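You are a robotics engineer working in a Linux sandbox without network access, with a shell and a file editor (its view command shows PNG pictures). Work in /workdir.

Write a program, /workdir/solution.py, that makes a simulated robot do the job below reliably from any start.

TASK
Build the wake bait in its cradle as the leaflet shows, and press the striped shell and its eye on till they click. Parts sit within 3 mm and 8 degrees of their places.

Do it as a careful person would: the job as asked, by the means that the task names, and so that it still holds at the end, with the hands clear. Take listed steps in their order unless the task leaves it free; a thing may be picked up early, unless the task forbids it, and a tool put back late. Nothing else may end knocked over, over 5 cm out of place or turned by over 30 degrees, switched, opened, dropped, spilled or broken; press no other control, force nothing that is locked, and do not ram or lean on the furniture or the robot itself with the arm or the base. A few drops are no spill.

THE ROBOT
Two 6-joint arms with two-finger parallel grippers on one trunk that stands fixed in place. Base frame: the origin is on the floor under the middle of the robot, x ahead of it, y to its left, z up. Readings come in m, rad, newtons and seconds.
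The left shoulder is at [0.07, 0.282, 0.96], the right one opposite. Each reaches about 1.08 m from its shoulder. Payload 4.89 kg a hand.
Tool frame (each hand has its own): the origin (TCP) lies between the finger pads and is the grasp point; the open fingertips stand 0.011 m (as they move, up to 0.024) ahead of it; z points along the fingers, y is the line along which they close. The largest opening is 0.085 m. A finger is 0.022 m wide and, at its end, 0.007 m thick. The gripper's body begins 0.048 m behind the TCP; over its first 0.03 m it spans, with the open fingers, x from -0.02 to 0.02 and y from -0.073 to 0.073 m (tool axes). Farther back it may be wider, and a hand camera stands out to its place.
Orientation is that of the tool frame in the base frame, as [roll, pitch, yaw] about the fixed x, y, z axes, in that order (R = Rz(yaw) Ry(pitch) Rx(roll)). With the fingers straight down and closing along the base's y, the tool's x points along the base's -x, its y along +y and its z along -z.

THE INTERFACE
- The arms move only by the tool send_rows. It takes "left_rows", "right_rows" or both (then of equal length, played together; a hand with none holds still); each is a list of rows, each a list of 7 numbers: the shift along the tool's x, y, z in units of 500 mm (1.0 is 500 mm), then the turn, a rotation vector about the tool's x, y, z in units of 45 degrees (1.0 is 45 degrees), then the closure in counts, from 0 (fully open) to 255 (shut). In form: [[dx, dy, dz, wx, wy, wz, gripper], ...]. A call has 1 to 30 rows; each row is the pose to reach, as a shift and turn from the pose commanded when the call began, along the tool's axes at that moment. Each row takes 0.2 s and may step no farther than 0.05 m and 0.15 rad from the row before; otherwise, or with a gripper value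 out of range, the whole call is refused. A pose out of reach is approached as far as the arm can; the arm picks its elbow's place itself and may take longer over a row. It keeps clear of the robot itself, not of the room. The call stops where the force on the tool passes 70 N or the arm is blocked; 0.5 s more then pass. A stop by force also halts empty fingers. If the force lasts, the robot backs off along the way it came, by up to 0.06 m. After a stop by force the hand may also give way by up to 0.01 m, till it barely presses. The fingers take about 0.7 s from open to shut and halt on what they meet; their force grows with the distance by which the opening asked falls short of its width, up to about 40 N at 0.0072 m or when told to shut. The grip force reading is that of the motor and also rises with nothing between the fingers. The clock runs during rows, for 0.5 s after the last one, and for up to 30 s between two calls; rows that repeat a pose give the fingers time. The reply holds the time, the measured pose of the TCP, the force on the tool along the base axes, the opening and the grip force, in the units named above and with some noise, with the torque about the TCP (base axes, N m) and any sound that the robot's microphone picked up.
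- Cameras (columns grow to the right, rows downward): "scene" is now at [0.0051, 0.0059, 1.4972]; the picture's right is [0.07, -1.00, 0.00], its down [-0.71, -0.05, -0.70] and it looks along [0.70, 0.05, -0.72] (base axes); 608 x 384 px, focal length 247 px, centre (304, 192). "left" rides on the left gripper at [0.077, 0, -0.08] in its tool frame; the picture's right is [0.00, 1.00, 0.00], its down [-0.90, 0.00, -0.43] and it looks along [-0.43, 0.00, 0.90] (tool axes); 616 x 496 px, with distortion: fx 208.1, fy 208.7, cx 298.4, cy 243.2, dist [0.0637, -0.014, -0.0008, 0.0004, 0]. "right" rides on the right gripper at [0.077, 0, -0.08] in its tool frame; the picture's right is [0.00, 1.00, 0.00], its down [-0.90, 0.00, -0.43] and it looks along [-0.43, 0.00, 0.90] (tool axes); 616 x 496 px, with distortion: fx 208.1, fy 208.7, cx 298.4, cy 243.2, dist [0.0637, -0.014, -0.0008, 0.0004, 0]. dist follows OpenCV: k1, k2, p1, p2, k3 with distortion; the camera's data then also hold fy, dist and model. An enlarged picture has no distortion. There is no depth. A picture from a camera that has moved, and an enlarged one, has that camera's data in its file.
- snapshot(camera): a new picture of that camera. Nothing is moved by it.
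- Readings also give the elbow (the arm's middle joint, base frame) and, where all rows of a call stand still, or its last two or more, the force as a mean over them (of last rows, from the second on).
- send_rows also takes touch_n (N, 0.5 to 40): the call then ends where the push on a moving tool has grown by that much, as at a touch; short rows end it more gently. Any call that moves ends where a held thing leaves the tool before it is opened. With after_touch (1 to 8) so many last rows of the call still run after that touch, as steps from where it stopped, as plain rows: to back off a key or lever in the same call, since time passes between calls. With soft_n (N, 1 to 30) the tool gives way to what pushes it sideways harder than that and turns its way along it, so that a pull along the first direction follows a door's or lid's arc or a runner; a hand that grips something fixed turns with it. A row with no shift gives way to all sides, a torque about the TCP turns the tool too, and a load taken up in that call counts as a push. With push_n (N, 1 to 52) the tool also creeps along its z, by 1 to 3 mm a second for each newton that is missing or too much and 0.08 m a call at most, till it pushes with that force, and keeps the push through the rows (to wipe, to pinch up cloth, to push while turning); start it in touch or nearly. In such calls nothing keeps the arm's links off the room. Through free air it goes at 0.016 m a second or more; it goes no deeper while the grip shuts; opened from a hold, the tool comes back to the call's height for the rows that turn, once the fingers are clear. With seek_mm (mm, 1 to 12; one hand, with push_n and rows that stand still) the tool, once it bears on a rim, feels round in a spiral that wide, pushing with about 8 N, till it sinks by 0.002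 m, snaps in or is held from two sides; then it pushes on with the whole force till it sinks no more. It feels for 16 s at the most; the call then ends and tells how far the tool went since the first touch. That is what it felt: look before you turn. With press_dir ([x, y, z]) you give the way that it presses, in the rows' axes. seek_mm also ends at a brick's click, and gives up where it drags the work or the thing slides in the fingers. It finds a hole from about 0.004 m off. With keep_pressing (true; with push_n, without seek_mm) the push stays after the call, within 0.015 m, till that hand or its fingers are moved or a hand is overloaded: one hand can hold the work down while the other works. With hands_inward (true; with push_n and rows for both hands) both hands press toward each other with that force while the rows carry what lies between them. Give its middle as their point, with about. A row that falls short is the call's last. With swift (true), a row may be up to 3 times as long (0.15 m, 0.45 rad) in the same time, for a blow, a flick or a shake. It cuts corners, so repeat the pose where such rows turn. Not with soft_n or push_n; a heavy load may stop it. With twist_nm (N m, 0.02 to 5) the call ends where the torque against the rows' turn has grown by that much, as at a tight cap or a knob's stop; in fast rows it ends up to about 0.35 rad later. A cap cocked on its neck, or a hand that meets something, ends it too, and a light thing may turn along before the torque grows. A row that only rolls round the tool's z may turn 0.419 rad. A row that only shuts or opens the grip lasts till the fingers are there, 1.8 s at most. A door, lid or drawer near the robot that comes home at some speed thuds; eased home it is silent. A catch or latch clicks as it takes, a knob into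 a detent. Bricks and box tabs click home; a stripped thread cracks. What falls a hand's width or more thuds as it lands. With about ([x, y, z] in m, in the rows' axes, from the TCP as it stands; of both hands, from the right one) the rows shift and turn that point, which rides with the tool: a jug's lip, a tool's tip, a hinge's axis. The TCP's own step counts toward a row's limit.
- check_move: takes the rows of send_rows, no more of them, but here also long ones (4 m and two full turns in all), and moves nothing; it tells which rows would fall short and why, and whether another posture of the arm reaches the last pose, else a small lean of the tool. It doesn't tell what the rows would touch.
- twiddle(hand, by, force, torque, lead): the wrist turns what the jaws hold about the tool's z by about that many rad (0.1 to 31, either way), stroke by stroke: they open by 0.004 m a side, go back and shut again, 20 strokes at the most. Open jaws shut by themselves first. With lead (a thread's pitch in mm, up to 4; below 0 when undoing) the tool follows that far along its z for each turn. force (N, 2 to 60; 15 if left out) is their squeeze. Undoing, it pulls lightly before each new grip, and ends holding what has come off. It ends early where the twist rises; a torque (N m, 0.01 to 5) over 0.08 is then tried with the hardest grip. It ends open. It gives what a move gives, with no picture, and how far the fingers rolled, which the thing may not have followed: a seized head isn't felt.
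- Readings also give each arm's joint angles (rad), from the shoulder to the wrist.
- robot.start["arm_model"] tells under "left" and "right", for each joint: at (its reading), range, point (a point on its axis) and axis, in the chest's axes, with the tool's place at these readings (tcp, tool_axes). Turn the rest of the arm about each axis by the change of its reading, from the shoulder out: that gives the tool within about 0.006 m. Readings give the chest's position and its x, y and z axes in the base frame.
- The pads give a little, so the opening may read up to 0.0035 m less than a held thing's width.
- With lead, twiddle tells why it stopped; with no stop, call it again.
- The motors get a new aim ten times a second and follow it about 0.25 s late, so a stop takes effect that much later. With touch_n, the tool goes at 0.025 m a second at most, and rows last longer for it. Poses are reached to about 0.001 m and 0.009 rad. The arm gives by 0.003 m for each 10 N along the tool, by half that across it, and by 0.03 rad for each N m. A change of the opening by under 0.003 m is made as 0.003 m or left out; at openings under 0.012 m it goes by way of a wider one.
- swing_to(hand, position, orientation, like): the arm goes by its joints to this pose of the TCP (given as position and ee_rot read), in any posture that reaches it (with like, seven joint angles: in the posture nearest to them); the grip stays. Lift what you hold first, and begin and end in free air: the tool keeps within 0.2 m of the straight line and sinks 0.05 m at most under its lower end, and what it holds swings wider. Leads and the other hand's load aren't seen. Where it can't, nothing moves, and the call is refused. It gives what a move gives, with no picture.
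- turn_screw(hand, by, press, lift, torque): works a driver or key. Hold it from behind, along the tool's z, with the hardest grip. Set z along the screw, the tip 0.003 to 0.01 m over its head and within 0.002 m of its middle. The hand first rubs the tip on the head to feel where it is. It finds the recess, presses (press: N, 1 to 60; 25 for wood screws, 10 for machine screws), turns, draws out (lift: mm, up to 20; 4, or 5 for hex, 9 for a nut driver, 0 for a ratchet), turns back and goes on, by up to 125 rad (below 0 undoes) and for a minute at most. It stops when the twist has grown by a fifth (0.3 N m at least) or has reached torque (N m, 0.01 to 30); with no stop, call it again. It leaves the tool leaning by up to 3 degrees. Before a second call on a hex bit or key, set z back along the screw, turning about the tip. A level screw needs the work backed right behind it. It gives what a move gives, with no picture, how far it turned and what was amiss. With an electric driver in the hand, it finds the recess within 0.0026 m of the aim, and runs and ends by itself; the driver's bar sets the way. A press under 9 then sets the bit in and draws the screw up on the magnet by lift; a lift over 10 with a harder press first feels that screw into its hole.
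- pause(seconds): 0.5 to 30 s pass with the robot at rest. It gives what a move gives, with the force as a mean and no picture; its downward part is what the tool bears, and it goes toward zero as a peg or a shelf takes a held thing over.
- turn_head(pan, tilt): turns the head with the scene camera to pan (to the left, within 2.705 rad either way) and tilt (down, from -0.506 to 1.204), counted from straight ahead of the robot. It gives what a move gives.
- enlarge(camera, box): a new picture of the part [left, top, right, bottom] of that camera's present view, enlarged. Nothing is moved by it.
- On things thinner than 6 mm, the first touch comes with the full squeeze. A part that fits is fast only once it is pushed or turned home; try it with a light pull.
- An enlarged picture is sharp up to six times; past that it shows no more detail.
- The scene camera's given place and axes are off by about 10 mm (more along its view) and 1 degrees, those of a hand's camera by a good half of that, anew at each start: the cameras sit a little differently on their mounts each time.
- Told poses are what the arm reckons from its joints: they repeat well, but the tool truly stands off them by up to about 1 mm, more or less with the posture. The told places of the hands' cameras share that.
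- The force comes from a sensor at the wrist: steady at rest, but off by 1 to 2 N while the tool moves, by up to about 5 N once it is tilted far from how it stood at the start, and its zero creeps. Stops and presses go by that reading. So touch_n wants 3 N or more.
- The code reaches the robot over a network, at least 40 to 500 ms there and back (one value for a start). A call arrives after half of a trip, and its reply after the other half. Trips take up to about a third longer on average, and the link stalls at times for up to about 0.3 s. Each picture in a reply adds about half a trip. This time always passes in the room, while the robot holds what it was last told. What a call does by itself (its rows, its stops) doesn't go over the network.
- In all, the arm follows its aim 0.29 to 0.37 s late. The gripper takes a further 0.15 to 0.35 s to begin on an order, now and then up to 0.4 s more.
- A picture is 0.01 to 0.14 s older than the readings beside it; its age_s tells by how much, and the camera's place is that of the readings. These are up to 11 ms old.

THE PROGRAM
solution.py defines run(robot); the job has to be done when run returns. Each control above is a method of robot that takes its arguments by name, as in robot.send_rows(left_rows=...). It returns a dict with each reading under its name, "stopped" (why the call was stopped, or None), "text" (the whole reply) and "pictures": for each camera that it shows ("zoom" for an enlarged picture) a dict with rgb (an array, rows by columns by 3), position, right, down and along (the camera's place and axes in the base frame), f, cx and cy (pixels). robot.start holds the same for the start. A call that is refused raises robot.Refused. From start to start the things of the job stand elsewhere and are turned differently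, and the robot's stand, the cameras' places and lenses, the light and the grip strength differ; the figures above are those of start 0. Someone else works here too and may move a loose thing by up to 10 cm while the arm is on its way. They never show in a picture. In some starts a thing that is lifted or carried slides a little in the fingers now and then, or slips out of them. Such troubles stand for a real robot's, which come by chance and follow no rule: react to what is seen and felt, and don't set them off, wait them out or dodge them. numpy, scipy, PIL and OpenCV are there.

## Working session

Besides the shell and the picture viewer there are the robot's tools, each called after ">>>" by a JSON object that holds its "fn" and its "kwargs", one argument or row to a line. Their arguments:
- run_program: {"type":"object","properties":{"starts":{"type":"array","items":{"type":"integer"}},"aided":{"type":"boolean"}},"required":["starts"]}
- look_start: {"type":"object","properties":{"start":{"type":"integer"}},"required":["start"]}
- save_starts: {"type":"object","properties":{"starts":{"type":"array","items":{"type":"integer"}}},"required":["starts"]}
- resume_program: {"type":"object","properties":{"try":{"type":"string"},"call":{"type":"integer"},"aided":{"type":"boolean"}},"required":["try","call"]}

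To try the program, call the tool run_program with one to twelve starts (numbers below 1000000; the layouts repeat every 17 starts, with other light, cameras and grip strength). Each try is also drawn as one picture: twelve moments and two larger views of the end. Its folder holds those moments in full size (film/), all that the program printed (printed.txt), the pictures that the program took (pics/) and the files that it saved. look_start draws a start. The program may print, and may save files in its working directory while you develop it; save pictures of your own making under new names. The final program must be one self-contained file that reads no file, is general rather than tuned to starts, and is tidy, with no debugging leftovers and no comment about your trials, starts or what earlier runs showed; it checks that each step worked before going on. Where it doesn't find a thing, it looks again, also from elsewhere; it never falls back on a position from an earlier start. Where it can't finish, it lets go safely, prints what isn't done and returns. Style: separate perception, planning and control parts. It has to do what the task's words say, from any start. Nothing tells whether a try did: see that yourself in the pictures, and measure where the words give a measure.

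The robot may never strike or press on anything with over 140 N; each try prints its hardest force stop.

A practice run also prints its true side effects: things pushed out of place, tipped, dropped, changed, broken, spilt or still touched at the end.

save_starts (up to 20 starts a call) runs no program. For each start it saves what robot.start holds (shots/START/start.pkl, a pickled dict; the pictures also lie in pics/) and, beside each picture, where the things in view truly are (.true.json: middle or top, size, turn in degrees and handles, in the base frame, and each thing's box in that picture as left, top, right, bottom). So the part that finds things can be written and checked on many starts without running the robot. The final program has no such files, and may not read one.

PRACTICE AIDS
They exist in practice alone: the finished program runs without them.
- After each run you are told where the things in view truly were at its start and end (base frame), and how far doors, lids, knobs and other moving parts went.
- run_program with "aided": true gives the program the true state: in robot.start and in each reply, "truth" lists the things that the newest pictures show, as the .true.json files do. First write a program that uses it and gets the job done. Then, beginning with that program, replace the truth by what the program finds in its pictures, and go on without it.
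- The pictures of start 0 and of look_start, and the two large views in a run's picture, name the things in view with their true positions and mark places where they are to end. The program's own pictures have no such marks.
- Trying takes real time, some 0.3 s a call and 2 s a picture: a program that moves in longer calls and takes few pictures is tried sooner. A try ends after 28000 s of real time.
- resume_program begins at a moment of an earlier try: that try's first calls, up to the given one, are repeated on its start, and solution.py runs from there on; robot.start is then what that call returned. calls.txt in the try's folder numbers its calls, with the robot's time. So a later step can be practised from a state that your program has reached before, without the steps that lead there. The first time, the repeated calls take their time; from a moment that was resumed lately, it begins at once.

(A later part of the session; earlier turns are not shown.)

```bash
cd /workdir; cat src/58_routes.py
```

```text
# ======================================================================================
# Planning: how a part gets to its seat
# ======================================================================================

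TAKING_SPARES, LEAVING_SPARES = (11 * MM, 6 * MM), (4 * MM,)
HANDOVER_SPARE, BACK_OFF = 10 * MM, 60 * MM
HANDOVER_COST, DETOUR_COST, DARING_COST = 2.5, 1.5, 3.0


@dataclass
class Route:
    """Which hand takes a part and how; then how it puts it in or passes it on. With neither, it sets it aside."""
    hand: int
    pick: Stance = None
    put: Stance = None
    handover: tuple = None      # the stances of the giving and the taking hand in the part's frame


@dataclass
class Load:
    """A part in a hand: its pose in the tool's frame, its width between the pads, and the tries made to put it in."""
    shape: Shape
    held: np.ndarray
    width: float
    tries: int = 0


class InHand:
    """Stands in for the stances at the start of a route when the part is held already."""

    def __init__(self, load):
        self.grips = Grips(inv(load.held)[None], np.array([load.width]), np.array([load.width]), np.zeros(1))
        self.bounds = np.zeros(1)

    def best(self, grip):
        return 0.0, None


def box_gap(first, second, relative):
    """A lower bound on the distance between two boxes, for poses of the second in the frame of the first."""
    def one_way(own, other, at):
        middle = at[..., :3, :3] @ other.mean(0) + place(at) - own.mean(0)
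        return (abs(middle) - abs(at[..., :3, :3]) @ np.ptp(other, axis=0) / 2 - np.ptp(own, axis=0) / 2).max(-1)

    return np.maximum(one_way(first, second, relative), one_way(second, first, inv(relative)))


def plan_meeting(kins, homes, terrain, board, grips):
    """A pose for a part, over the board if it can be, at which both hands reach their grips (the left one first)."""
    turns = pairs(tilts([(angle, round(22 * np.sin(angle))) for angle in np.arange(1, 11) * np.pi / 11]), spins(24))
    for x in np.arange(board[0, 3] - 0.08, 0.5, -0.05):
        parts = pairs(pose(corners((x,), (0, -0.12, 0.12), board[2, 3] + np.array([0.12, 0.19, 0.26]))), turns)
        left, right = parts @ grips[0], parts @ grips[1]
        poses = [(kin, tools @ shift(z=-back)) for back in (BACK_OFF, 0) for kin, tools in zip(kins, (left, right))]
        costs = (tightness(np.min([kin.room(tools) for kin, tools in poses], 0), 9 * MM, 30 * MM) + 4 * parts[:, 2, 3]
                 + np.maximum(left[:, 2, 2], right[:, 2, 2]) + 0.6 * (left[:, 1, 2] - right[:, 1, 2]) + abs(parts[:, 1, 3]))
        for batch in cheapest(costs):
            for i in batch[np.min([terrain.clearance(kin, tools[batch], FULL_OPENING) for kin, tools in poses], 0) > 15 * MM]:
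                if all(kin.room(kin.between(home, tools[i], 0.02, 0.06)).min() > 5 * MM for home, (kin, tools) in zip(homes, poses)):
                    return parts[i]
    raise Trouble("the hands cannot meet")


class Planner:
    """Plans for the two arms on the bench as it is known."""

    def __init__(self, kins, homes, bench):
        self.kins, self.homes, self.bench = kins, homes, bench
        self.shunned, self.known = [], (None, None)

    def terrain(self, floor=None, without=None, daring=0):
        heights = self.bench.heights(without, daring)
        if floor is not None:
            return Terrain(self.bench.grid, heights, floor)
        if not np.array_equal(heights, self.known[0]):
            self.known = heights, Terrain(self.bench.grid, heights, self.bench.table - 0.01)
        return self.known[1]

    def picks(self, part, without, daring=0):
        terrain, grips = self.terrain(self.bench.floor_under(part), without, daring), grips_of(part.shape)
        return {hand: Stances(kin, terrain, part.shape, part.pose, grips, TAKING_SPARES, 0, self.shunned)
                for hand, kin in enumerate(self.kins)}

    def from_bench(self, part, step):
        """The cost and the best route for a loose part. Where it is hemmed in, the hand has to feel its way to it."""
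        best = np.inf, None
        for daring in range(4 if self.bench.hemmed_in(part) else 1):
            if best[0] > DARING_COST * (daring + 2):
                cost, route = self.from_picks(self.picks(part, part, daring), part, step)
                best = cheaper(best, (cost + DARING_COST * daring, route))
        return best

    def from_picks(self, starts, part, step):
        best = self.onward(starts, step, part)
        cost, lift = cheaper(*(best_of(start.bounds + start.grips.costs, lambda i: (
            start.best(i)[0] + start.grips.costs[i], Route(hand, start.best(i)[1]))) for hand, start in starts.items()))
        if cost + DETOUR_COST + 0.5 < best[0]:
            load = Load(part.shape, inv(lift.pick.tool) @ lift.pick.part, lift.pick.width)
            best = cheaper(best, (cost + self.detour(lift.hand, lift.pick.tool, load, step, part), lift))
        return best

    def from_hand(self, hand, tool, load, step):
        """The best route for a part that is held."""
        best = self.onward({hand: InHand(load)}, step)
        if best[0] > DETOUR_COST + 0.5:
            best = cheaper((self.detour(hand, tool, load, step), Route(hand)), best)
        return best[1]

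    def detour(self, hand, tool, load, step, part=None):
        """What it costs to set a part down in the open and to take it from there."""
        stance = self.aside(hand, tool, load, part)
        if stance is None:
            return np.inf
        return DETOUR_COST + min(self.onward(self.picks(Fit(load.shape, stance.part, 1), part), step, part)[0], 12)

    def onward(self, starts, step, part=None):
        terrain = self.terrain(self.bench.lure[2, 3] + step.floor, part)
        best = np.inf, None

        @functools.lru_cache(maxsize=None)
        def puts(hand, grips):
            return Stances(self.kins[hand], terrain, step.shape, self.bench.seat(step), grips, LEAVING_SPARES, step.drop, self.shunned)

        for hand, start in starts.items():
            end, costs = puts(hand, start.grips), start.grips.costs
            direct = best_of(costs + start.bounds + end.bounds, lambda i: (
                costs[i] + start.best(i)[0] + end.best(i)[0], Route(hand, start.best(i)[1], end.best(i)[1])))
            best = cheaper(best, direct)
        for hand, start in starts.items():
            if best[0] > HANDOVER_COST + 1 + (start.bounds + start.grips.costs).min():
                best = cheaper(best, self.passed_on(hand, start, puts(1 - hand, grips_of(step.shape)), step.shape))
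        return best

    def passed_on(self, hand, start, end, shape):
        """The best route in which one hand passes the part to the other."""
        grips = end.grips
        chosen = np.argsort(grips.costs + end.bounds)[:120]
        end_costs = np.array([grips.costs[i] + end.best(i)[0] for i in chosen])
        chosen, end_costs = chosen[np.isfinite(end_costs)], end_costs[np.isfinite(end_costs)]
        if not len(chosen):
            return np.inf, None
        symmetries = SYMMETRIES[shape][np.arange(len(SYMMETRIES[shape])) % 6 < 2]
        takers, end_costs = pairs(symmetries, grips.tools[chosen]), np.tile(end_costs, len(symmetries))
        width = grips.widths[chosen[0]]
        taking = Stance(None, np.eye(4), width, grips.spans[chosen[0]] + HANDOVER_SPARE)
        taker_hulls = hand_hulls(width, taking.opening)

        def fitting(i, boxes):
            """For each taking grip, its cost beside giving grip i, judged by the first boxes of both hands."""
            relative = inv(start.grips.tools[i]) @ takers
            costs = np.where(relative[:, 2, 2] < 0.3, end_costs - 0.3 * (1 - relative[:, 2, 2]) + 0.6, np.inf)
            hulls = hand_hulls(start.grips.widths[i], start.grips.widths[i] + HANDOVER_SPARE)
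            for a, b in itertools.product(range(boxes), repeat=2):
                open_ = np.isfinite(costs)
                gap = box_gap(hulls[a], taker_hulls[b], relative[open_])
                costs[open_] += 1.5 * tightness(gap, 0.7 * MM, 4 * MM) if a == b == 0 else tightness(gap, 4 * MM, 8 * MM)
            return costs

        def evaluate(i):
            costs = HANDOVER_COST + start.grips.costs[i] + start.best(i)[0] + fitting(i, 4)
            giving = Stance(start.grips.tools[i], np.eye(4), start.grips.widths[i], start.grips.widths[i] + HANDOVER_SPARE)
            return costs.min(), Route(hand, start.best(i)[1], handover=(giving, replace(taking, tool=takers[costs.argmin()])))

        bounds = HANDOVER_COST + start.grips.costs + start.bounds
        bounds[np.argsort(bounds)[1200:]] = np.inf
        for i in np.flatnonzero(np.isfinite(bounds)):
            bounds[i] += fitting(i, 1).min()
        return best_of(bounds, evaluate)

    def meeting(self, route):
        """The stances of the giving and the taking hand in the air."""
        grips = [stance.tool for stance in route.handover][::1 - 2 * route.hand]
        part = plan_meeting(self.kins, self.homes, self.terrain(), self.bench.board, grips)
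        return [replace(stance, tool=part @ stance.tool, part=part) for stance in route.handover]

    def headroom(self, hand, part, stance):
        """How far above a stance the hand is clear of the part and of all else."""
        tips = apply(stance.tool, fingertips(stance.width, stance.opening))[:, 2].min()
        lifts = apply(part.pose, part.shape.bulk)[:, 2].max() - tips + np.arange(5, 130, 5) * MM
        gaps = self.terrain().clearance(self.kins[hand], pose(np.outer(lifts, Z)) @ stance.tool, stance.opening)
        return lifts[np.argmax(np.minimum(gaps, 0.4 * MM))]

    def lookout(self, hand, step, stance):
        """Where a hand waits over the lure so that its camera sees both the part and its seat."""
        hover = shift(z=step.entry + 15 * MM) @ stance.tool
        if step.shape not in SHELLS:
            return hover
        tools = pose(np.outer((0.06, -0.06, 0.04, -0.04), self.bench.lure[:3, 1]) + 0.015 * Z) @ hover
        kin = self.kins[hand]
        gaps = np.minimum(kin.room(tools), self.terrain().clearance(kin, tools, stance.opening))
        return tools[np.argmax(np.minimum(gaps, 12 * MM))]

    def openness(self, points, floor, without):
        """How far points lie from the nearest thing on a floor, or from its edge."""
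        bare = abs(self.bench.heights(without) - floor) < MM
        return cv2.distanceTransform(bare.astype(np.uint8), cv2.DIST_L2, 5)[self.bench.grid.index(points)] * self.bench.grid.cell

    def farness(self, points):
        """From 0 where a hand can stand upright over the points to 1 where neither can."""
        return ramp(np.max([kin.room(pose(points + 0.06 * Z) @ DOWN) for kin in self.kins], 0), 0.025, -0.02)

    def aside(self, hand, tool, load, without=None):
        """The stance in which a hand sets its load down on a clear spot of the board, or None."""
        kin, board, opening = self.kins[hand], self.bench.board, load.width + 6 * MM
        if angle_between(tool[:3, 2], -Z) > Stances.STEEPEST + 0.05:
            tool = swing(tool[:3, 2], -Z) @ tool
        tool, bulk = pose(rot=tool[:3, :3]), apply(load.held, load.shape.bulk)
        depth = min(apply(tool, bulk)[:, 2].min(), apply(tool, fingertips(load.width, opening))[:, 2].min())
        spots = apply(board, corners(np.linspace(-0.15, 0.15, 21), np.linspace(-0.255, 0.255, 35), (-depth,)))
        tools = pairs(pose(spots), spins(16) @ tool)
        parts = tools @ load.held
        room = self.openness(apply(tools, bulk[::len(bulk) // 25]), board[2, 3], without).min(1)
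        costs = (3 * tightness(room, 5 * MM, 40 * MM) + tightness(kin.room(shift(z=0.04) @ tools), 3 * MM, 20 * MM)
                 + 2 * self.farness(place(parts)) + distance(parts, board))
        for shunned in self.shunned:
            costs += 2 * ramp(distance(tools, shunned), 0.1, 0.02)
        terrain = self.terrain(board[2, 3], without)
        for batch in cheapest(costs):
            for i in batch[terrain.clearance(kin, tools[batch], opening) > 4 * MM]:
                return Stance(tools[i], parts[i], load.width, opening)
        return None

    def pulls(self, part, floor):
        """Level moves that would draw a part nearer or into the open, and their costs."""
        moves = np.vstack([circle(length, n=24) for length in (0.02, 0.03, 0.04, 0.05)]) @ level(part.pose)[:3, :3].T
        ways = apply(part.pose, part.shape.bulk[::4]) + np.multiply.outer((0.3, 0.5, 0.75, 1), moves)[:, :, None]
        room = self.openness(ways, floor, part).min(2)
        costs = 2 * tightness(room[-1] * (room.min(0) > 0), 3 * MM, 25 * MM) + 30 * (0.05 - np.linalg.norm(moves, axis=1))
        return moves, costs + 4 * abs(unit(moves) @ part.pose[:3, 0]) * (part.shape in SHELLS)

    def rake(self, part):
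        """The cost, and the hand, its stance behind a part that cannot be gripped, and the move by which it draws the part."""
        floor, bulk, best = self.bench.floor_under(part), apply(part.pose, part.shape.bulk), (np.inf, None)
        width, height = (0.07, 3 * MM) if part.shape in SHELLS else (0.0, MM)
        with_part, without_part = self.terrain(floor), self.terrain(floor, part)
        far = part.shape in SHELLS or self.farness(place(part.pose)) > 0.3
        leans = pairs(turn(Y, np.radians(np.arange(0, 56, 5))), spins(2) @ DOWN)
        for (hand, kin), (move, cost) in itertools.product(enumerate(self.kins), list(zip(*self.pulls(part, floor)))):
            ahead = unit(move)
            nearing = ahead @ unit((kin.base - place(part.pose)) * [1, 1, 0]) if far else 1
            if nearing < 0.6 or cost >= best[0]:
                continue
            tools = turn(Z, np.arctan2(move[1], move[0])) @ leans
            tips = apply(tools, fingertips(width, width))
            rear = place(part.pose) + ahead * ((bulk - place(part.pose)) @ ahead).min()
            spots = rear - np.outer((tips @ ahead).max(1), ahead)
            tools = pose(np.c_[spots[:, :2], floor + height - tips[..., 2].min(1)]) @ tools
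            tools = pairs(pose(np.outer(np.arange(4, 30, 3) * -MM, ahead)), tools)
            costs = (cost + 1 - nearing + tightness(kin.room(shift(z=0.03) @ tools), 2 * MM, 15 * MM)
                     + angle_between(tools[:, :3, 2], -Z) + aversion(tools, self.shunned))
            for batch in cheapest(np.where(costs < best[0], costs, np.inf)):
                gaps = with_part.clearance(kin, tools[batch], width)
                for i, gap in zip(batch[gaps > 3 * MM], gaps[gaps > 3 * MM]):
                    way = move + ahead * gap
                    if costs[i] < best[0] and without_part.clearance(kin, pose(np.linspace(0, way, 6)) @ tools[i], width).min() > 2 * MM:
                        best = costs[i], (hand, Stance(tools[i], part.pose, width, max(width, 0.04)), way)
        return best

    def slides(self, part, terrain):
        """Level moves after which a part could be gripped, and their costs."""
        bench, bulk, grips = self.bench, apply(part.pose, part.shape.bulk[::3]), grips_of(part.shape)
        moves = np.vstack([circle(length * MM, n=24) for length in (14, 22, 34, 50, 70, 100, 135)]) @ bench.cradle[:3, :3].T
        ways = bulk + np.multiply.outer(np.linspace(0, 1, 12), moves)[:, :, None]
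        snagged = (terrain.gap(ways) == 0).mean(2)
        overhang = (bench.flat[bench.grid.index(ways[-1])] < terrain.floor - MM).mean(1)
        brink = min(part.pose[0, 3] - 2 * MM, apply(bench.board, BOARD_EDGE)[:, 0].min() - 5 * MM)
        costs = 4 * overhang + 12 * np.linalg.norm(moves, axis=1) + 30 * (snagged.max(0) - snagged[0])
        costs[(snagged.max(0) > snagged[0] + 0.04) | (part.pose[0, 3] + moves[:, 0] < brink)] = np.inf
        few = grips.some(np.flatnonzero(grips.costs < 3), 6000 // len(SYMMETRIES[part.shape]))
        for i in np.flatnonzero(np.isfinite(costs)):
            costs[i] += min((Stances(kin, terrain, part.shape, pose(moves[i]) @ part.pose, few, (18 * MM,)).bounds + few.costs).min()
                            for kin in self.kins)
        return moves, costs

    def drag(self, part):
        """The cost, and the hand, its stance on top of a part that cannot be gripped, and the move by which it slides the part."""
        terrain, best = self.terrain(min(self.bench.floor_under(part), self.bench.board[2, 3]), part), (np.inf, None)
        width, count = (35 * MM, 2) if part.shape in SHELLS else (0.0, 12)
        body = apply(part.pose, part.shape.solids[0].points)
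        top = np.r_[(place(part.pose) if part.shape in SHELLS else body.mean(0))[:2], body[:, 2].max()]
        tools = pose(rot=level(part.pose)[:3, :3]) @ pairs(spins(count), turn(Y, np.radians(np.arange(-20, 41, 10)))) @ DOWN
        tips = apply(tools, fingertips(width, width))
        tools = pose(top - np.average(tips, 1, np.exp(-tips[..., 2:] / MM) + 0 * tips)) @ tools
        moves, move_costs = self.slides(part, terrain)
        for move, cost in sorted(zip(moves, move_costs), key=lambda each: each[1]):
            ways = pose(np.linspace(0, move, 5) - 2 * MM * Z)[:, None] @ tools
            for hand, kin in enumerate(self.kins) if cost < best[0] else ():
                gaps = terrain.clearance(kin, ways.reshape(-1, 4, 4), width).reshape(5, -1).min(0)
                costs = (cost + tightness(kin.room(shift(z=0.03) @ ways).min(0), 2 * MM, 15 * MM) + tightness(gaps, 0.4 * MM, 5 * MM)
                         + 2 * angle_between(tools[:, :3, 2], -Z) + aversion(tools, self.shunned))
                best = cheaper(best, (costs.min(), (hand, Stance(tools[costs.argmin()], part.pose, width, max(width, 0.04)), move)))
        return best

    def pressing(self, point):
        """The hand, and the pose in which its shut fingertips stand on a point."""
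        tools = pose(point) @ pairs(tilts(((0.1, 8), (0.2, 8), (0.3, 8))), spins(12) @ DOWN @ shift(z=-tip_reach(0)))
        costs = np.array([tightness(kin.room(shift(z=0.03) @ tools), 2 * MM, 15 * MM) + 6 * angle_between(tools[:, :3, 2], -Z)
                          - 0.1 * kin.room(tools) + 0.3 * abs(tools[:, :3, 1] @ self.bench.lure[:3, 0]) for kin in self.kins])
        hand, i = np.unravel_index(costs.argmin(), costs.shape)
        if not np.isfinite(costs.min()):
            raise Trouble("the lure is out of reach")
        return hand, tools[i]
```

```bash
cd /workdir; cat src/70_arm.py src/80_crew.py src/82_survey.py
```

```text
# ======================================================================================
# Control: one arm
# ======================================================================================

class Slip(Trouble):
    """What a hand held has left it."""

    def __init__(self, arm):
        super().__init__(f"a part slipped out of the {arm.side} hand")
        self.arm = arm


class Arm:
    """One arm with its gripper and camera."""

    SHIFT_GRAIN, TURN_GRAIN = MM, np.radians(0.5)       # the arm takes its aims in steps of this size

    def __init__(self, robot, side):
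        self.robot, self.side = robot, side
        model, chest = robot.start["arm_model"][side], np.array(robot.start["chest position"])
        self.kin = Kinematics(model, chest)
        self.camera = HandCamera(robot.start["pictures"][side], pose(model["tcp"] + chest, np.transpose(model["tool_axes"])))
        self.home = pose([0.42, np.sign(self.kin.base[1]) * 0.45, 1.08]) @ DOWN
        self.closure, self.load, self.heard = 0, None, ""
        self.drift = np.eye(4)      # from the tool's pose as read to its pose as the last picture tells it
        self.read(robot.start)

    @property
    def tool(self):
        return self.reading @ self.drift

    def read(self, reply):
        rot = Rotation.from_euler("xyz", reply[f"{self.side}_ee_rot"]).as_matrix()
        self.reading, self.opening = pose(reply[f"{self.side}_position"], rot), reply[f"{self.side}_gripper_width"]

    def call(self, control, **arguments):
        try:
            reply = getattr(self.robot, control)(**arguments)
        except self.robot.Refused as refusal:
            raise Trouble(str(refusal)) from refusal
        self.heard += str(reply.get("heard") or "")
        return reply

    def play(self, poses, **options):
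        """Send tool poses as rows; returns whether the call ended at a touch."""
        steps = self.drift @ inv(self.tool) @ np.asarray(poses) @ inv(self.drift)
        rows = np.c_[place(steps) / 0.5, rotvec(steps) / (np.pi / 4), np.full(len(steps), self.closure)]
        reply = self.call("send_rows", **{f"{self.side}_rows": rows.tolist()}, **options)
        self.read(reply)
        stopped = reply["stopped"] or ""
        if "left the tool" in stopped:
            raise Slip(self)
        if stopped and "as was asked" not in stopped:
            raise Surprise(f"the {self.side} hand was stopped: {stopped}")
        return bool(stopped)

    def follow(self, poses):
        """Follow a path through free air and come to rest at its end."""
        for part in np.array_split([*poses, poses[-1]], len(poses) // 24 + 1):
            self.play(part)
            if distance(self.tool, part[-1]) > 8 * MM:
                raise Trouble(f"the {self.side} hand fell short of its way")

    def glide(self, goal, step=0.012):
        """Go straight to a pose. Out of a push the hand lags behind its aim, so it may take more than one call."""
        for _ in range(4):
            self.play([*self.kin.between(self.tool, goal, step, 0.1)[:28], goal])
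            if distance(self.tool, goal) < 1.8 * MM:
                return
        raise Trouble(f"the {self.side} hand does not reach its aim")

    def rise_to(self, height):
        if height > self.tool[2, 3] + MM:
            self.glide(shift(z=height - self.tool[2, 3]) @ self.tool, 0.008)

    @contextlib.contextmanager
    def dipping(self, extra=0.0):
        """Whatever happens meanwhile, the hand afterwards rises straight to its present height, or by some extra more."""
        height = self.tool[2, 3] + extra
        try:
            yield
        finally:
            self.rise_to(height)

    def line_up(self, goal, points):
        """Bring some points of the tool's frame over their places, more finely than the grain of the arm's aims."""
        def miss(tools):
            offsets = apply(tools, points) - apply(goal, points)
            offsets[..., 2] -= offsets[..., 2].mean(-1, keepdims=True)
            return np.hypot(np.sqrt((offsets ** 2).sum(-1).mean(-1)), 0.015 * np.linalg.norm(rotvec(tools @ inv(goal)), axis=-1))

        for _ in range(4):
            turns = np.round(rotvec(goal @ inv(self.tool)) / self.TURN_GRAIN) + corners(*[range(-2, 3)] * 3)
            rot = (turn(turns * self.TURN_GRAIN) @ self.tool)[:, :3, :3]
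            way = apply(goal, points).mean(0) - rot @ points.mean(0) - place(self.tool)
            options = pose(place(self.tool) + np.round(way / self.SHIFT_GRAIN) * self.SHIFT_GRAIN, rot)
            if miss(self.tool) < miss(options).min() + 0.1 * MM and distance(self.tool, goal) < 2 * MM:
                return
            self.play([options[miss(options).argmin()]] * 2)

    def feel(self, goal, step, newtons=4):
        """Go straight toward a pose until the tool touches something; returns whether it did."""
        poses = [*self.kin.between(self.tool, goal, step, 0.05), goal]
        return any(self.play(part, touch_n=newtons) for part in np.array_split(poses, len(poses) // 31 + 1))

    def lower(self, depth, step):
        return self.feel(shift(z=-depth) @ self.tool, step)

    def push(self, newtons):
        self.play([self.tool] * 6, push_n=newtons)

    def wipe(self, move, newtons):
        """Make a level move while pressing down."""
        way = self.kin.between(self.tool, pose(move) @ self.tool, 5 * MM, 0.1)
        self.play([self.tool, *way, way[-1]], push_n=newtons, press_dir=(-self.reading[2, :3]).tolist())

    def jaws(self, opening):
        closure = int(np.clip(round(255 * (1 - opening / FULL_OPENING)), 0, 255))
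        if closure != self.closure:
            self.closure = closure
            self.play([self.tool] * 2)

    def look(self, target, span):
        """A picture of the given width around a point."""
        picture = self.call("enlarge", camera=self.side, box=self.camera.frame(self.tool, target, span))["pictures"]["zoom"]
        self.drift = inv(self.reading) @ camera_pose(picture) @ inv(self.camera.told_mount)
        return View(picture, self.camera, hand_solids(self.tool, self.opening))


# ======================================================================================
# Control: both arms at the bench
# ======================================================================================

class Crew:
    """The two arms, of which one works while the other waits at home."""

    def __init__(self, arms, bench):
        self.arms, self.bench = arms, bench
        self.planner = Planner([arm.kin for arm in arms], [arm.home for arm in arms], bench)

    def partner(self, arm):
        return self.arms[arm is self.arms[0]]

    def holder(self):
        return next((arm for arm in self.arms if arm.load), None)

    def heard_click(self):
        """Whether something has snapped in since this was last asked."""
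        clicked = any("snap" in arm.heard for arm in self.arms)
        for arm in self.arms:
            arm.heard = ""
        return clicked

    def travel(self, arm, goal, alone=True):
        """Move a hand through free air, by way of its home if there is no other way."""
        other = self.partner(arm)
        if alone:
            self.park(other)
        load = apply(arm.load.held, arm.load.shape.bulk[::3]) if arm.load else np.zeros((1, 3))
        path = functools.partial(plan_path, arm.kin, opening=arm.opening, terrain=self.planner.terrain(),
                                 other=arm_cloud(other.kin, other.tool, other.opening), load=load)
        try:
            poses = path(arm.tool, goal)
        except Trouble:
            poses = np.vstack([path(arm.tool, arm.home), path(arm.home, goal)])
        arm.follow(poses)

    def park(self, arm):
        if distance(arm.tool, arm.home) > 0.02:
            self.travel(arm, arm.home, alone=False)

    def view(self, target, direction, reach, span, arm=None, yaw=None, bearing=0.12):
        """A picture of a point from about this direction and distance, by the arm that is best placed for it."""
        options = []
        for each in [arm] if arm else self.arms:
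            tool, cost = plan_view(each.kin, each.camera.mount, each.kin.split(each.tool)[1] if yaw is None else yaw,
                                   target, direction, reach, self.planner.terrain(), bearing)
            cost += 0.8 * (distance(each.tool, each.home) < 0.02) + 2 * max(abs(target[1] - each.kin.base[1]) - 0.45, 0)
            options.append((cost, tool, each))
        _, tool, arm = cheaper(*options)
        if tool is None:
            raise Trouble("no camera can get a view there")
        self.travel(arm, tool)
        arm.jaws(FULL_OPENING)
        return arm.look(target, span)


# ======================================================================================
# Control: looking
# ======================================================================================

SEEN, SURE = 0.4, 0.6       # the supports from which a fit is believed where a thing is expected, and anywhere


def sight_cradle(robot):
    """The cradle's rough pose, from the head's camera."""
    rows, columns = robot.start["pictures"]["scene"]["rgb"].shape[:2]
    middle = [columns // 4, rows // 4, 3 * columns // 4, 3 * rows // 4]
    for pan, tilt in ((0, 0.75), (0.35, 0.75), (-0.35, 0.75), (0, 0.5), (0, 1.0)):
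        robot.turn_head(pan=pan, tilt=tilt)
        view = View(robot.enlarge(camera="scene", box=middle)["pictures"]["zoom"])
        found = find_large(CRADLE, [view], Grid((0.8, 0), (0.5, 0.7), 4 * MM), USUAL_HEIGHT, 15)
        if found.support > SEEN:
            return level(found.pose)
    raise Trouble("the cradle is not to be seen")


class Surveyor:
    """Takes the pictures that keep the knowledge of the bench up to date."""

    # Azimuth and angle of the camera, yaw of the hand and bearing of the target, for the left arm.
    CALIBRATION_VIEWS = ((0, 0, 0, 0.1), (3.1, 0.6, -0.6, 0.35), (1.9, 0.6, 1.0, 0.3),
                         (0, 0, 1.6, 0.0), (1.5, 0.4, 2.8, 0.3), (-2.3, 0.5, -1.6, 0.1))
    CLOSE_VIEWS = ((0, 0.15), (2.2, 0.55), (-2.2, 0.55))
    SWEEPS = ((5, 3, 0.3), (7, 4, 0.22))        # pictures along and across the board, and their distance
    SEARCHES = ((4, 2), (150, 6))               # spots tried for each missing part, and close looks that may be in vain

    def __init__(self, crew):
        self.crew, self.bench = crew, crew.bench
        self.decoys = []        # poses at which a close look showed no part

    def cradle_in(self, view):
        return find_large(CRADLE, [view], Grid(place(self.bench.cradle), 0.3, 2 * MM), self.bench.cradle[2, 3], 20)

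    def circle_cradle(self, arm):
        """Fits and sightings of the cradle from several sides."""
        bench, side, sightings, mounts = self.bench, np.sign(arm.kin.base[1]), [], []
        found = self.cradle_in(self.crew.view(place(bench.cradle), Z, 0.34, 0.5, arm))
        if found.support > SEEN:
            bench.move_cradle(level(found.pose))
        for azimuth, angle, yaw, bearing in self.CALIBRATION_VIEWS:
            view = self.crew.view(place(bench.cradle), slanted(side * azimuth, angle), 0.27, 0.31, arm, side * yaw, bearing)
            found = self.cradle_in(view)
            sightings.append((found, sighting(view, found.pose)))
            mounts.append(place(inv(arm.reading) @ view.told))
        arm.camera.told_mount[:3, 3] = np.mean(mounts, 0)
        return sightings

    def calibrate(self):
        """Find the cradle exactly, and with it how each hand's camera sits and sees colours."""
        seen = [each for arm in self.crew.arms for each in self.circle_cradle(arm)]
        best = max((found for found, _ in seen), key=lambda found: found.support).pose
        sightings = [each for found, each in seen if found.support > 0.55 and found.pose[:3, 0] @ best[:3, 0] > 0.99]
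        views = [view for view, *_ in sightings]
        if min(sum(view.lens is arm.camera for view in views) for arm in self.crew.arms) < 4:
            raise Trouble("the hands' cameras do not see the cradle well")
        cradle, scatter = calibrate(sightings, level(best))
        if scatter > 3.5 * MM:
            for arm in self.crew.arms:
                arm.camera.correction = np.eye(4)
            raise Trouble("the pictures do not agree on where the cradle is")
        self.bench.move_cradle(cradle)
        ring = corners((-0.14, 0.14), (-0.08, 0.08), (-PLATE_HEIGHT,))[[0, 2, 3, 1]]
        self.match_colours(views, apply(cradle, trace(ring, 5 * MM)[0]))

    @staticmethod
    def match_colours(views, points_on_board):
        for lens in {view.lens for view in views}:
            lens.board_colour = median_colour([view for view in views if view.lens is lens], points_on_board)

    def find_board(self):
        middle = place(self.bench.cradle) - PLATE_HEIGHT * Z
        views = []
        for arm in self.crew.arms[::-1]:
            views.append(self.crew.view(middle, Z, 0.42, 0.9, arm, bearing=0.3))
            found = find_large(BOARD, views, Grid(middle, 0.6, 5 * MM), middle[2], 1)
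            if found.support > SEEN:
                return self.bench.lay_out(shift(z=middle[2] - found.pose[2, 3]) @ level(found.pose))
        raise Trouble("the board is not to be seen")

    def sweep(self, along, across, reach):
        """Overlapping pictures of the board and its surroundings."""
        board = self.bench.board
        spots = [(x, y, 0) for i, y in enumerate(np.linspace(0.29, -0.29, along) * np.sign(board[1, 1]))
                 for x in np.linspace(-0.143, 0.143, across)[::(-1) ** i]]
        views = [self.crew.view(spot, Z, reach, 1.6 * reach) for spot in apply(board, spots)]
        self.match_colours(views, apply(board, corners(np.linspace(-0.16, 0.16, 17), np.linspace(-0.27, 0.27, 28), (0,))))
        return views

    def take_stock(self):
        """Map the bench afresh and find the loose parts, with a closer sweep if any is missing.

        A doubtful find is taken only where there is no other part for the next step.
        """
        bench, doubtful = self.bench, []
        for sweep in self.SWEEPS:
            known = [part for part in bench.loose if part.support > SURE]
            sheets = self.map_bench(self.sweep(*sweep))
            for depth, patience in self.SEARCHES:
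                doubtful += self.find_small_parts(self.hints(sheets, depth), known, patience)
            self.search_seats()
            if not any(bench.missing(step.shape) for step in STEPS):
                break
        for part in sorted(doubtful, key=self.prospect, reverse=True):
            if part.shape is bench.pending()[0].shape and all(other.shape is not part.shape for other in bench.loose):
                self.enter(part)
        bench.stale = False

    def prospect(self, find):
        """The promise of a find, which fades with each close look there that was in vain."""
        return find.promise * 0.6 ** sum(distance(find.pose, decoy) < 9 * MM for decoy in self.decoys)

    def find_large_things(self, views):
        bench = self.bench
        grid = Grid(place(bench.board), (0.3, 0.41), 3 * MM)
        on_board = grid.footprint(apply(bench.board, BOARD_EDGE), 0.04)
        plate = find_large(PLATE, views, grid, bench.board[2, 3] + PLATE_HEIGHT, 1, on_board)
        if plate.support > SEEN:
            bench.move_cradle(max(level(plate.pose) @ spins(2), key=lambda at: at[:3, 0] @ bench.cradle[:3, 0]))
        for shape, height in ((POCKETED, SHELL_DEPTH), (STRIPED, 4 * MM)):
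            for floor in (0, PLATE_HEIGHT, PLATE_HEIGHT + SHELL_DEPTH) if bench.missing(shape) else ():
                found = find_large(shape, views, grid, bench.board[2, 3] + floor + height, 3 if floor == 0 else 15, on_board)
                if found.support > SEEN:
                    bench.add(found)
                    break

    def map_bench(self, views):
        """Enter the large things; returns the views laid onto the bench."""
        bench = self.bench
        bench.loose = []
        self.find_large_things(views)
        bench.furnish(views)
        return [Sheet(view, bench.grid, bench.board[2, 3] + 10 * MM) for view in views]

    def hints(self, sheets, depth):
        """What may be the small parts that are missing, the likeliest first; depth is the count of spots tried for each."""
        bench, ground = self.bench, self.bench.ground()
        allowed = bench.open_to_search(ground)
        counts = {kind: depth * sum(map(bench.missing, kind)) for kind in KINDS}
        hints = [hint for kind in KINDS if counts[kind] for hint in candidates(kind, sheets, bench.grid, ground, allowed, counts[kind])]
        return sorted(hints, key=self.prospect, reverse=True)

    def find_small_parts(self, hints, known, patience):
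        """Enter the known parts that are still in their places and look closely at the other hints; returns the doubtful finds."""
        misses = []
        for hint in hints:
            kind, spot = kind_of(hint.shape), place(hint.pose)
            if self.bench.occupied(hint.pose) or not any(map(self.bench.missing, kind)):
                continue
            same = [part for part in known if part.shape in kind and distance(part.pose, hint.pose) < 3.5 * MM]
            if same:
                self.enter(same[0])
            elif len(misses) < patience:
                found = self.identify(kind, self.close_views(spot), spot)
                if not (found and found.support > SURE and self.enter(found)):
                    misses.append(found)
                    self.decoys.append(hint.pose)
        return [found for found in misses if found and found.support > SEEN]

    def search_seats(self):
        """Look whether a small part that is missing has fallen into an open seat."""
        bench = self.bench
        for step in bench.pending() if LOWER_SHELL in bench.built else ():
            if step.shape is bench.pending()[0].shape and step.shape not in SHELLS and bench.missing(step.shape):
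                self.enter(self.confirm(step.shape, bench.seat(step), self.close_views(place(bench.seat(step)))))

    def enter(self, part):
        """Enter a part that was found unless it is one too many or known already; returns whether it was."""
        new = part is not None and self.bench.missing(part.shape) and (part.shape in SHELLS or not self.bench.occupied(part.pose))
        if new:
            self.bench.add(part)
        return new

    def close_views(self, spot, reach=0.2, span=0.11):
        return [self.crew.view(spot, slanted(*direction), reach, span) for direction in self.CLOSE_VIEWS]

    def identify(self, kind, views, spot):
        return close_up(kind, views, spot, self.bench.ground()[self.bench.grid.index(spot)])

    def confirm(self, shape, at, views):
        """The fit of a part if it is about where it is thought to be."""
        found = fit(shape, at, views, (3, 1.5, 0.8), (3, 3, 3, 6, 6, 10), self.bench.blockers())
        return found if found.support > SURE else None

    def find_again(self, part):
        """Look at a part that was handled; if it is not there, the whole bench has to be searched."""
        spot = place(part.pose)
        views = self.close_views(spot, 0.26, 0.32) if part.shape in SHELLS else self.close_views(spot)
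        self.bench.loose.remove(part)
        found = self.confirm(part.shape, part.pose, views)
        if found is None and part.shape in SHELLS:
            found = find_large(part.shape, views, Grid(spot, 0.2, 2 * MM), spot[2], 15)
        elif found is None:
            found = self.identify(kind_of(part.shape), views, spot)
        if not (found and found.support > SURE and self.enter(found)):
            self.bench.stale = True

    def refit_base(self, arm, step):
        """Fit what a part goes into from where the hand is, so that the arm's errors of posture drop out."""
        bench = self.bench
        shape, at = bench.base()
        blockers = bench.blockers(but=UPPER_SHELL if shape is STRIPED else LOWER_SHELL)
        blockers += [(solid, arm.tool @ arm.load.held) for solid in arm.load.shape.solids]
        view = arm.look(place(bench.seat(step)), 0.24 if step.shape in SHELLS else 0.11)
        found = fit(shape, at, [view], (4, 2, 1, 0.6), (3, 3, 0.8, 0.5 if shape is CRADLE else 2.5, 0.5, 2), blockers, at)
        if found.support > SEEN and step.shape is EYE:
            view = arm.look(apply(found.pose, SOCKET), 0.05)
            found = fit(EYE_SOCKET, found.pose, [view], (1.2, 0.6), (1.5, 1.5, 0.2, 0.2, 0.1, 0.1), blockers, at)
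        if found.support < SEEN:
            raise Surprise(f"the {shape.name} is not where it was")
        bench.move_base(found.pose)

    def sits(self, step, at, views):
        """Whether the views show a part in its seat."""
        bench = self.bench
        found = in_seat(step.shape, at, views, bench.blockers(but=step), bench.lure)
        if step is LOWER_SHELL and found.support > SEEN and bench.seated(step, found.pose):
            bench.lure = found.pose
        return found.support > SEEN and bench.seated(step, found.pose)

    def inspect(self):
        """Before the lure is shut, look whether all its parts are still in their seats."""
        bench = self.bench
        views = self.close_views(place(bench.lure), 0.22, 0.24)
        for step in list(bench.built):
            if not self.sits(step, bench.seat(step), views) and step is not LOWER_SHELL:
                bench.doubt(step)
```

```bash
cd /workdir; cat src/86_fitter.py src/90_job.py
```

```text
# ======================================================================================
# Control: handling the parts
# ======================================================================================

def span_for(shape):
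    """The width of a picture that shows a part well."""
    return max(0.06, 1.2 * shape.size)


def squeezed(width):
    """The opening to ask for that grips a width firmly."""
    return 0.95 * width - 5 * MM


class Fitter:
    """Picks parts up, passes them on, puts them in and presses them home, and checks each of these."""

    # Offsets at which a part is tried, the first measure toward the camera, whose sight is least sure that way.
    SEARCH = 0.7 * MM * np.array([(0, 0), (1, 0), (-1, 0), (2, 0), (-2, 0), (0.5, 1), (-0.5, -1), (-0.5, 1), (0.5, -1),
                                  (3, 0), (-3, 0), (0, 2), (0, -2)])
    PUSHES = (10, 16, 24, 32, 42, 52)

    def __init__(self, crew, surveyor):
        self.crew, self.surveyor, self.bench, self.planner = crew, surveyor, crew.bench, crew.planner

    def approach(self, arm, part, stance):
        """Hover over a loose part and take a last look at it; returns the stance's pose corrected by that look."""
        lift = shift(z=self.planner.headroom(self.crew.arms.index(arm), part, stance))
        self.planner.shunned.append(stance.tool)
        arm.jaws(stance.opening)
        self.crew.travel(arm, shift(z=7 * MM) @ lift @ stance.tool)
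        part.support = 0
        view = arm.look(place(part.pose), span_for(part.shape))
        seen = fit(part.shape, part.pose, [view], (3, 1.5, 0.8, 0.5), (2.5, 2.5, 0.7, 2, 2, 4), self.bench.blockers())
        if seen.support < SEEN or distance(seen.pose, part.pose) > 4 * MM:
            raise Trouble(f"the {part.shape.name} is not where it was")
        goal, part.pose = seen.pose @ inv(part.pose) @ stance.tool, seen.pose
        arm.glide(lift @ goal)
        return goal

    @staticmethod
    def reach_in(arm, goal):
        if arm.feel(goal, 2 * MM) and distance(arm.tool, goal) > 2.5 * MM:
            raise Trouble(f"something is in the way of the {arm.side} hand")

    @staticmethod
    def close_on(arm, stance):
        arm.jaws(squeezed(stance.width))
        narrowest = (stance.width + max(squeezed(stance.width), 0)) / 2
        if not narrowest < arm.opening < stance.width + 3 * MM:
            amiss = "nothing" if arm.opening <= narrowest else "something too wide"
            arm.jaws(stance.opening)
            raise Trouble(f"the {arm.side} hand closed on {amiss}")

    def pick(self, arm, part, stance):
        """Grip a part and lift it; for a flat one the fingertips go right down onto what it lies on."""
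        goal = self.approach(arm, part, stance)
        flat = np.ptp(apply(part.pose, part.shape.bulk)[:, 2]) < 6 * MM
        with arm.dipping():
            self.reach_in(arm, shift(z=-2 * MM * flat) @ goal)
            self.close_on(arm, stance)
            self.bench.loose.remove(part)
            held = shift(*place(inv(arm.tool) @ goal) * [1, 0, 1]) @ inv(goal) @ part.pose
            arm.load = Load(part.shape, held, stance.width)
            arm.rise_to(goal[2, 3] + 0.035)
        self.regard(arm)
        self.planner.shunned.pop()

    @staticmethod
    def regard(arm, depth_slack=1.0):
        """Look how the part sits in the hand; returns whether it has stayed as it was."""
        load = arm.load
        view = arm.look(place(arm.tool @ load.held), span_for(load.shape))
        found = in_hand(load.shape, load.held, arm.tool, view, depth_slack)
        if found.support < 0.35:
            load.tries += 1
            raise Trouble(f"the {load.shape.name} is not to be seen in the {arm.side} hand")
        before, load.held = load.held, inv(arm.tool) @ found.pose
        return np.linalg.norm(apply(before, load.shape.bulk) - apply(load.held, load.shape.bulk), axis=1).max() < 2.5 * MM

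    def let_go(self, arm, opening, at):
        """Open the hand; until it is seen, the part counts as lying at the given pose."""
        shape, arm.load = arm.load.shape, None
        self.bench.add(Fit(shape, at, 0))
        arm.jaws(opening)
        return self.bench.loose[-1]

    def write_off(self, arm):
        """Note that what a hand held has fallen down."""
        if arm.load:
            shape, at, arm.load = arm.load.shape, arm.tool @ arm.load.held, None
            floor = self.bench.ground()[self.bench.grid.index(place(at))]
            self.bench.add(Fit(shape, shift(z=floor - lowest(shape, at)) @ at, 0))

    def set_down(self, arm):
        stance = self.planner.aside(self.crew.arms.index(arm), arm.tool, arm.load)
        if stance is None:
            raise Trouble(f"there is no room to set the {arm.load.shape.name} down")
        self.crew.travel(arm, shift(z=0.035) @ stance.tool)
        with arm.dipping():
            arm.lower(0.041, 1.5 * MM)
            self.let_go(arm, stance.opening, arm.tool @ arm.load.held)

    def rake(self, arm, part, stance, pull):
        """Draw a part along with the fingertips."""
        goal = self.approach(arm, part, stance)
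        arm.jaws(stance.width)
        with arm.dipping(7 * MM):
            self.reach_in(arm, goal)
            part.pose = pose(pull) @ part.pose
            arm.feel(pose(pull) @ goal, 3 * MM, 12)
            arm.glide(pose(-3 * MM * unit(pull)) @ arm.tool)

    def drag(self, arm, part, stance, move):
        """Slide a part along under the fingertips."""
        goal = self.approach(arm, part, stance)
        arm.jaws(stance.width)
        with arm.dipping(7 * MM):
            if arm.feel(shift(z=-6 * MM) @ goal, MM) and distance(arm.tool, goal) < 6 * MM:
                part.pose = pose(move) @ part.pose
                arm.wipe(move, 5)

    def hand_over(self, giver, route):
        taker, load = self.crew.partner(giver), giver.load
        giving, taking = self.planner.meeting(route)
        self.crew.travel(giver, giving.tool)
        if not self.regard(giver):
            return
        load.tries += 1
        grip, part = route.handover[1].tool, giver.tool @ load.held
        taker.jaws(taking.opening)
        self.crew.travel(taker, part @ grip @ shift(z=-BACK_OFF), alone=False)
        try:
            taker.glide(part @ grip @ shift(z=-0.025))
            view = taker.look(place(part), span_for(load.shape))
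            seen = fit(load.shape, part, [view], (2.4, 1.2, 0.6), (1.2, 1.2, 1.2, 1, 1, 1), hand_solids(giver.tool, giver.opening))
            part = seen.pose if seen.support > SEEN else part
            taker.line_up(part @ grip @ shift(z=-0.02), tip_reach(taking.width) * Z[None])
            self.reach_in(taker, taker.tool @ shift(z=0.02))
            self.close_on(taker, taking)
            giver.load, taker.load = None, Load(load.shape, inv(grip), taking.width, load.tries - 1)
            giver.jaws(giving.opening)
        finally:
            empty = taker if giver.load else giver
            empty.glide(empty.tool @ shift(z=-BACK_OFF), 0.008)
        self.regard(taker, depth_slack=3)

    def insert(self, arm, step, stance):
        bench, load = self.bench, arm.load
        placing = inv(bench.seat(step)) @ stance.part
        self.crew.travel(arm, self.planner.lookout(self.crew.arms.index(arm), step, stance))
        if not self.regard(arm):
            return
        self.surveyor.refit_base(arm, step)
        load.tries += 1
        seat = bench.seat(step)
        goal = seat @ placing @ inv(load.held)
        arm.glide(shift(z=arm.tool[2, 3] - goal[2, 3]) @ goal, 0.02)
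        with arm.dipping():
            self.seek(arm, step, goal, placing[2, 3])
            part = self.let_go(arm, stance.opening, seat @ pose(rot=placing[:3, :3]))
        if self.surveyor.sits(step, part.pose, [arm.look(place(seat), span_for(step.shape))]):
            bench.build(step, part)

    def seek(self, arm, step, goal, lift):
        """Lower a part into its seat, which lies by the lift under its goal; where it stalls, try a little to the side."""
        seat = self.bench.seat(step)
        points = apply(inv(goal) @ shift(z=lift) @ seat, LEADING_POINTS[step.shape])
        above = shift(z=step.entry + 2.5 * MM - lift) @ goal
        arm.glide(above, 0.006)
        for offset in self.SEARCH:
            arm.line_up(pose(level(goal)[:3, :2] @ offset) @ above, points)
            arm.lower(round(arm.tool[2, 3] - goal[2, 3] + (0.5 if step.drop else 2) * MM, 3), MM)
            if arm.tool[2, 3] - goal[2, 3] + lift < step.sunk:
                return
            arm.rise_to(above[2, 3])
        raise Trouble(f"the {step.name} does not go in")

    def press(self, step):
        """Press a part home with the shut fingertips, harder and harder until it clicks."""
        hand, tool = self.planner.pressing(apply(self.bench.seat(step) @ inv(step.seat), step.crown))
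        arm = self.crew.arms[hand]
        self.crew.travel(arm, shift(z=0.025) @ tool)
        arm.jaws(0)
        with arm.dipping():
            arm.glide(shift(z=6 * MM) @ tool)
            for newtons in self.PUSHES if arm.lower(11 * MM, MM) else ():
                arm.push(newtons)
                if self.crew.heard_click():
                    return self.bench.clicked.append(step)
        self.bench.doubt(step)
        raise Trouble(f"the {step.name} does not click")


# ======================================================================================
# The job
# ======================================================================================

class Job:
    """Works through the steps of the leaflet, one action at a time, each chosen by what is known of the bench."""

    EFFORT_PER_STEP, EFFORT_OF_STOCKTAKING, TRIES_PER_GRIP = 60, 8, 3

    def __init__(self, crew):
        self.crew, self.bench, self.planner = crew, crew.bench, crew.planner
        self.surveyor = Surveyor(crew)
        self.fitter = Fitter(crew, self.surveyor)
        self.inspected = False

    def build(self):
        for preparation in (self.surveyor.calibrate, self.surveyor.find_board):
            if not any(self.attempt(preparation) for _ in range(4)):
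                raise Trouble("the bench cannot be made out")
        effort = collections.Counter()
        while self.bench.pending():
            step = self.bench.pending()[0]
            effort[step] += self.EFFORT_OF_STOCKTAKING if self.bench.stale and not self.crew.holder() else 1
            if effort[step] > self.EFFORT_PER_STEP:
                raise Trouble(f"the {step.name} failed too often")
            self.attempt(self.advance, step)

    def attempt(self, action, *arguments):
        """Carry out an action and return whether it worked; where it fails, note what has to be looked at again."""
        try:
            action(*arguments)
            return True
        except (Trouble, ValueError) as trouble:
            print(f"Setback: {trouble}.")
            self.inspected = False
            self.bench.stale |= isinstance(trouble, (Surprise, ValueError))
            if isinstance(trouble, Slip):
                self.fitter.write_off(trouble.arm)
            return False

    def advance(self, step):
        bench, holder = self.bench, self.crew.holder()
        unseen = [part for part in bench.loose if not part.support]
        placed = [part for part in bench.loose if part.shape is step.shape and bench.seated(step, part.pose)]
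        if holder:
            self.carry_on(holder, step)
        elif bench.stale:
            self.surveyor.take_stock()
        elif unseen:
            self.surveyor.find_again(unseen[0])
        elif step in bench.built:
            self.fitter.press(step)
        elif placed:
            bench.build(step, placed[0])
        elif step is UPPER_SHELL and not self.inspected and not any(map(bench.over_cradle, bench.loose)):
            self.surveyor.inspect()
            self.inspected = True
        else:
            self.fetch(step)

    def fetch(self, step):
        """Pick up the handiest part for a step, one that lies on the cradle first, or draw one nearer."""
        parts = [part for part in self.bench.loose if part.shape is step.shape]
        if not parts:
            raise Surprise(f"there is no {step.shape.name} to be seen")
        options = []
        for part in [part for part in parts if self.bench.over_cradle(part)] or parts:
            options.append((*self.planner.from_bench(part, step), part))
            if options[-1][0] < 1.5:
                break
        cost, route, part = cheaper(*options)
        raking = self.planner.rake(part)[1] if cost > (3 if part.shape in SHELLS else 16) else None
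        if raking:
            hand, stance, pull = raking
            self.fitter.rake(self.crew.arms[hand], part, stance, pull)
        elif not route and (dragging := self.planner.drag(part)[1]):
            hand, stance, move = dragging
            self.fitter.drag(self.crew.arms[hand], part, stance, move)
        elif route:
            self.fitter.pick(self.crew.arms[route.hand], part, route.pick)
        else:
            raise Surprise(f"no hand gets at the {part.shape.name}")

    def carry_on(self, arm, step):
        """Put in the part that a hand holds, pass it on, or set it aside."""
        route = None
        if not self.bench.stale and arm.load.tries < self.TRIES_PER_GRIP:
            route = self.planner.from_hand(self.crew.arms.index(arm), arm.tool, arm.load, step)
        if route and route.put:
            self.fitter.insert(arm, step, route.put)
        elif route and route.handover:
            self.fitter.hand_over(arm, route)
        else:
            self.fitter.set_down(arm)

    def finish(self):
        """Set down what is still held, take the hands away, and tell what is not done."""
        for arm in self.crew.arms:
            if arm.load:
                self.attempt(self.fitter.set_down, arm)
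        for arm in self.crew.arms:
            self.attempt(self.crew.park, arm)
        left = ", ".join(step.name for step in self.bench.pending())
        print(f"Not done: {left}." if left else "The wake bait is built; the striped shell and the eye have clicked.")


def run(robot):
    arms, job = [Arm(robot, side) for side in ("left", "right")], None
    try:
        for arm in arms:
            arm.follow(arm.kin.between(arm.tool, arm.home, 0.035, 0.1))
        job = Job(Crew(arms, Bench(sight_cradle(robot))))
        job.build()
    except Trouble as trouble:
        print(f"Stopped: {trouble}." + ("" if job else " Nothing is built."))
    finally:
        if job:
            job.finish()
```

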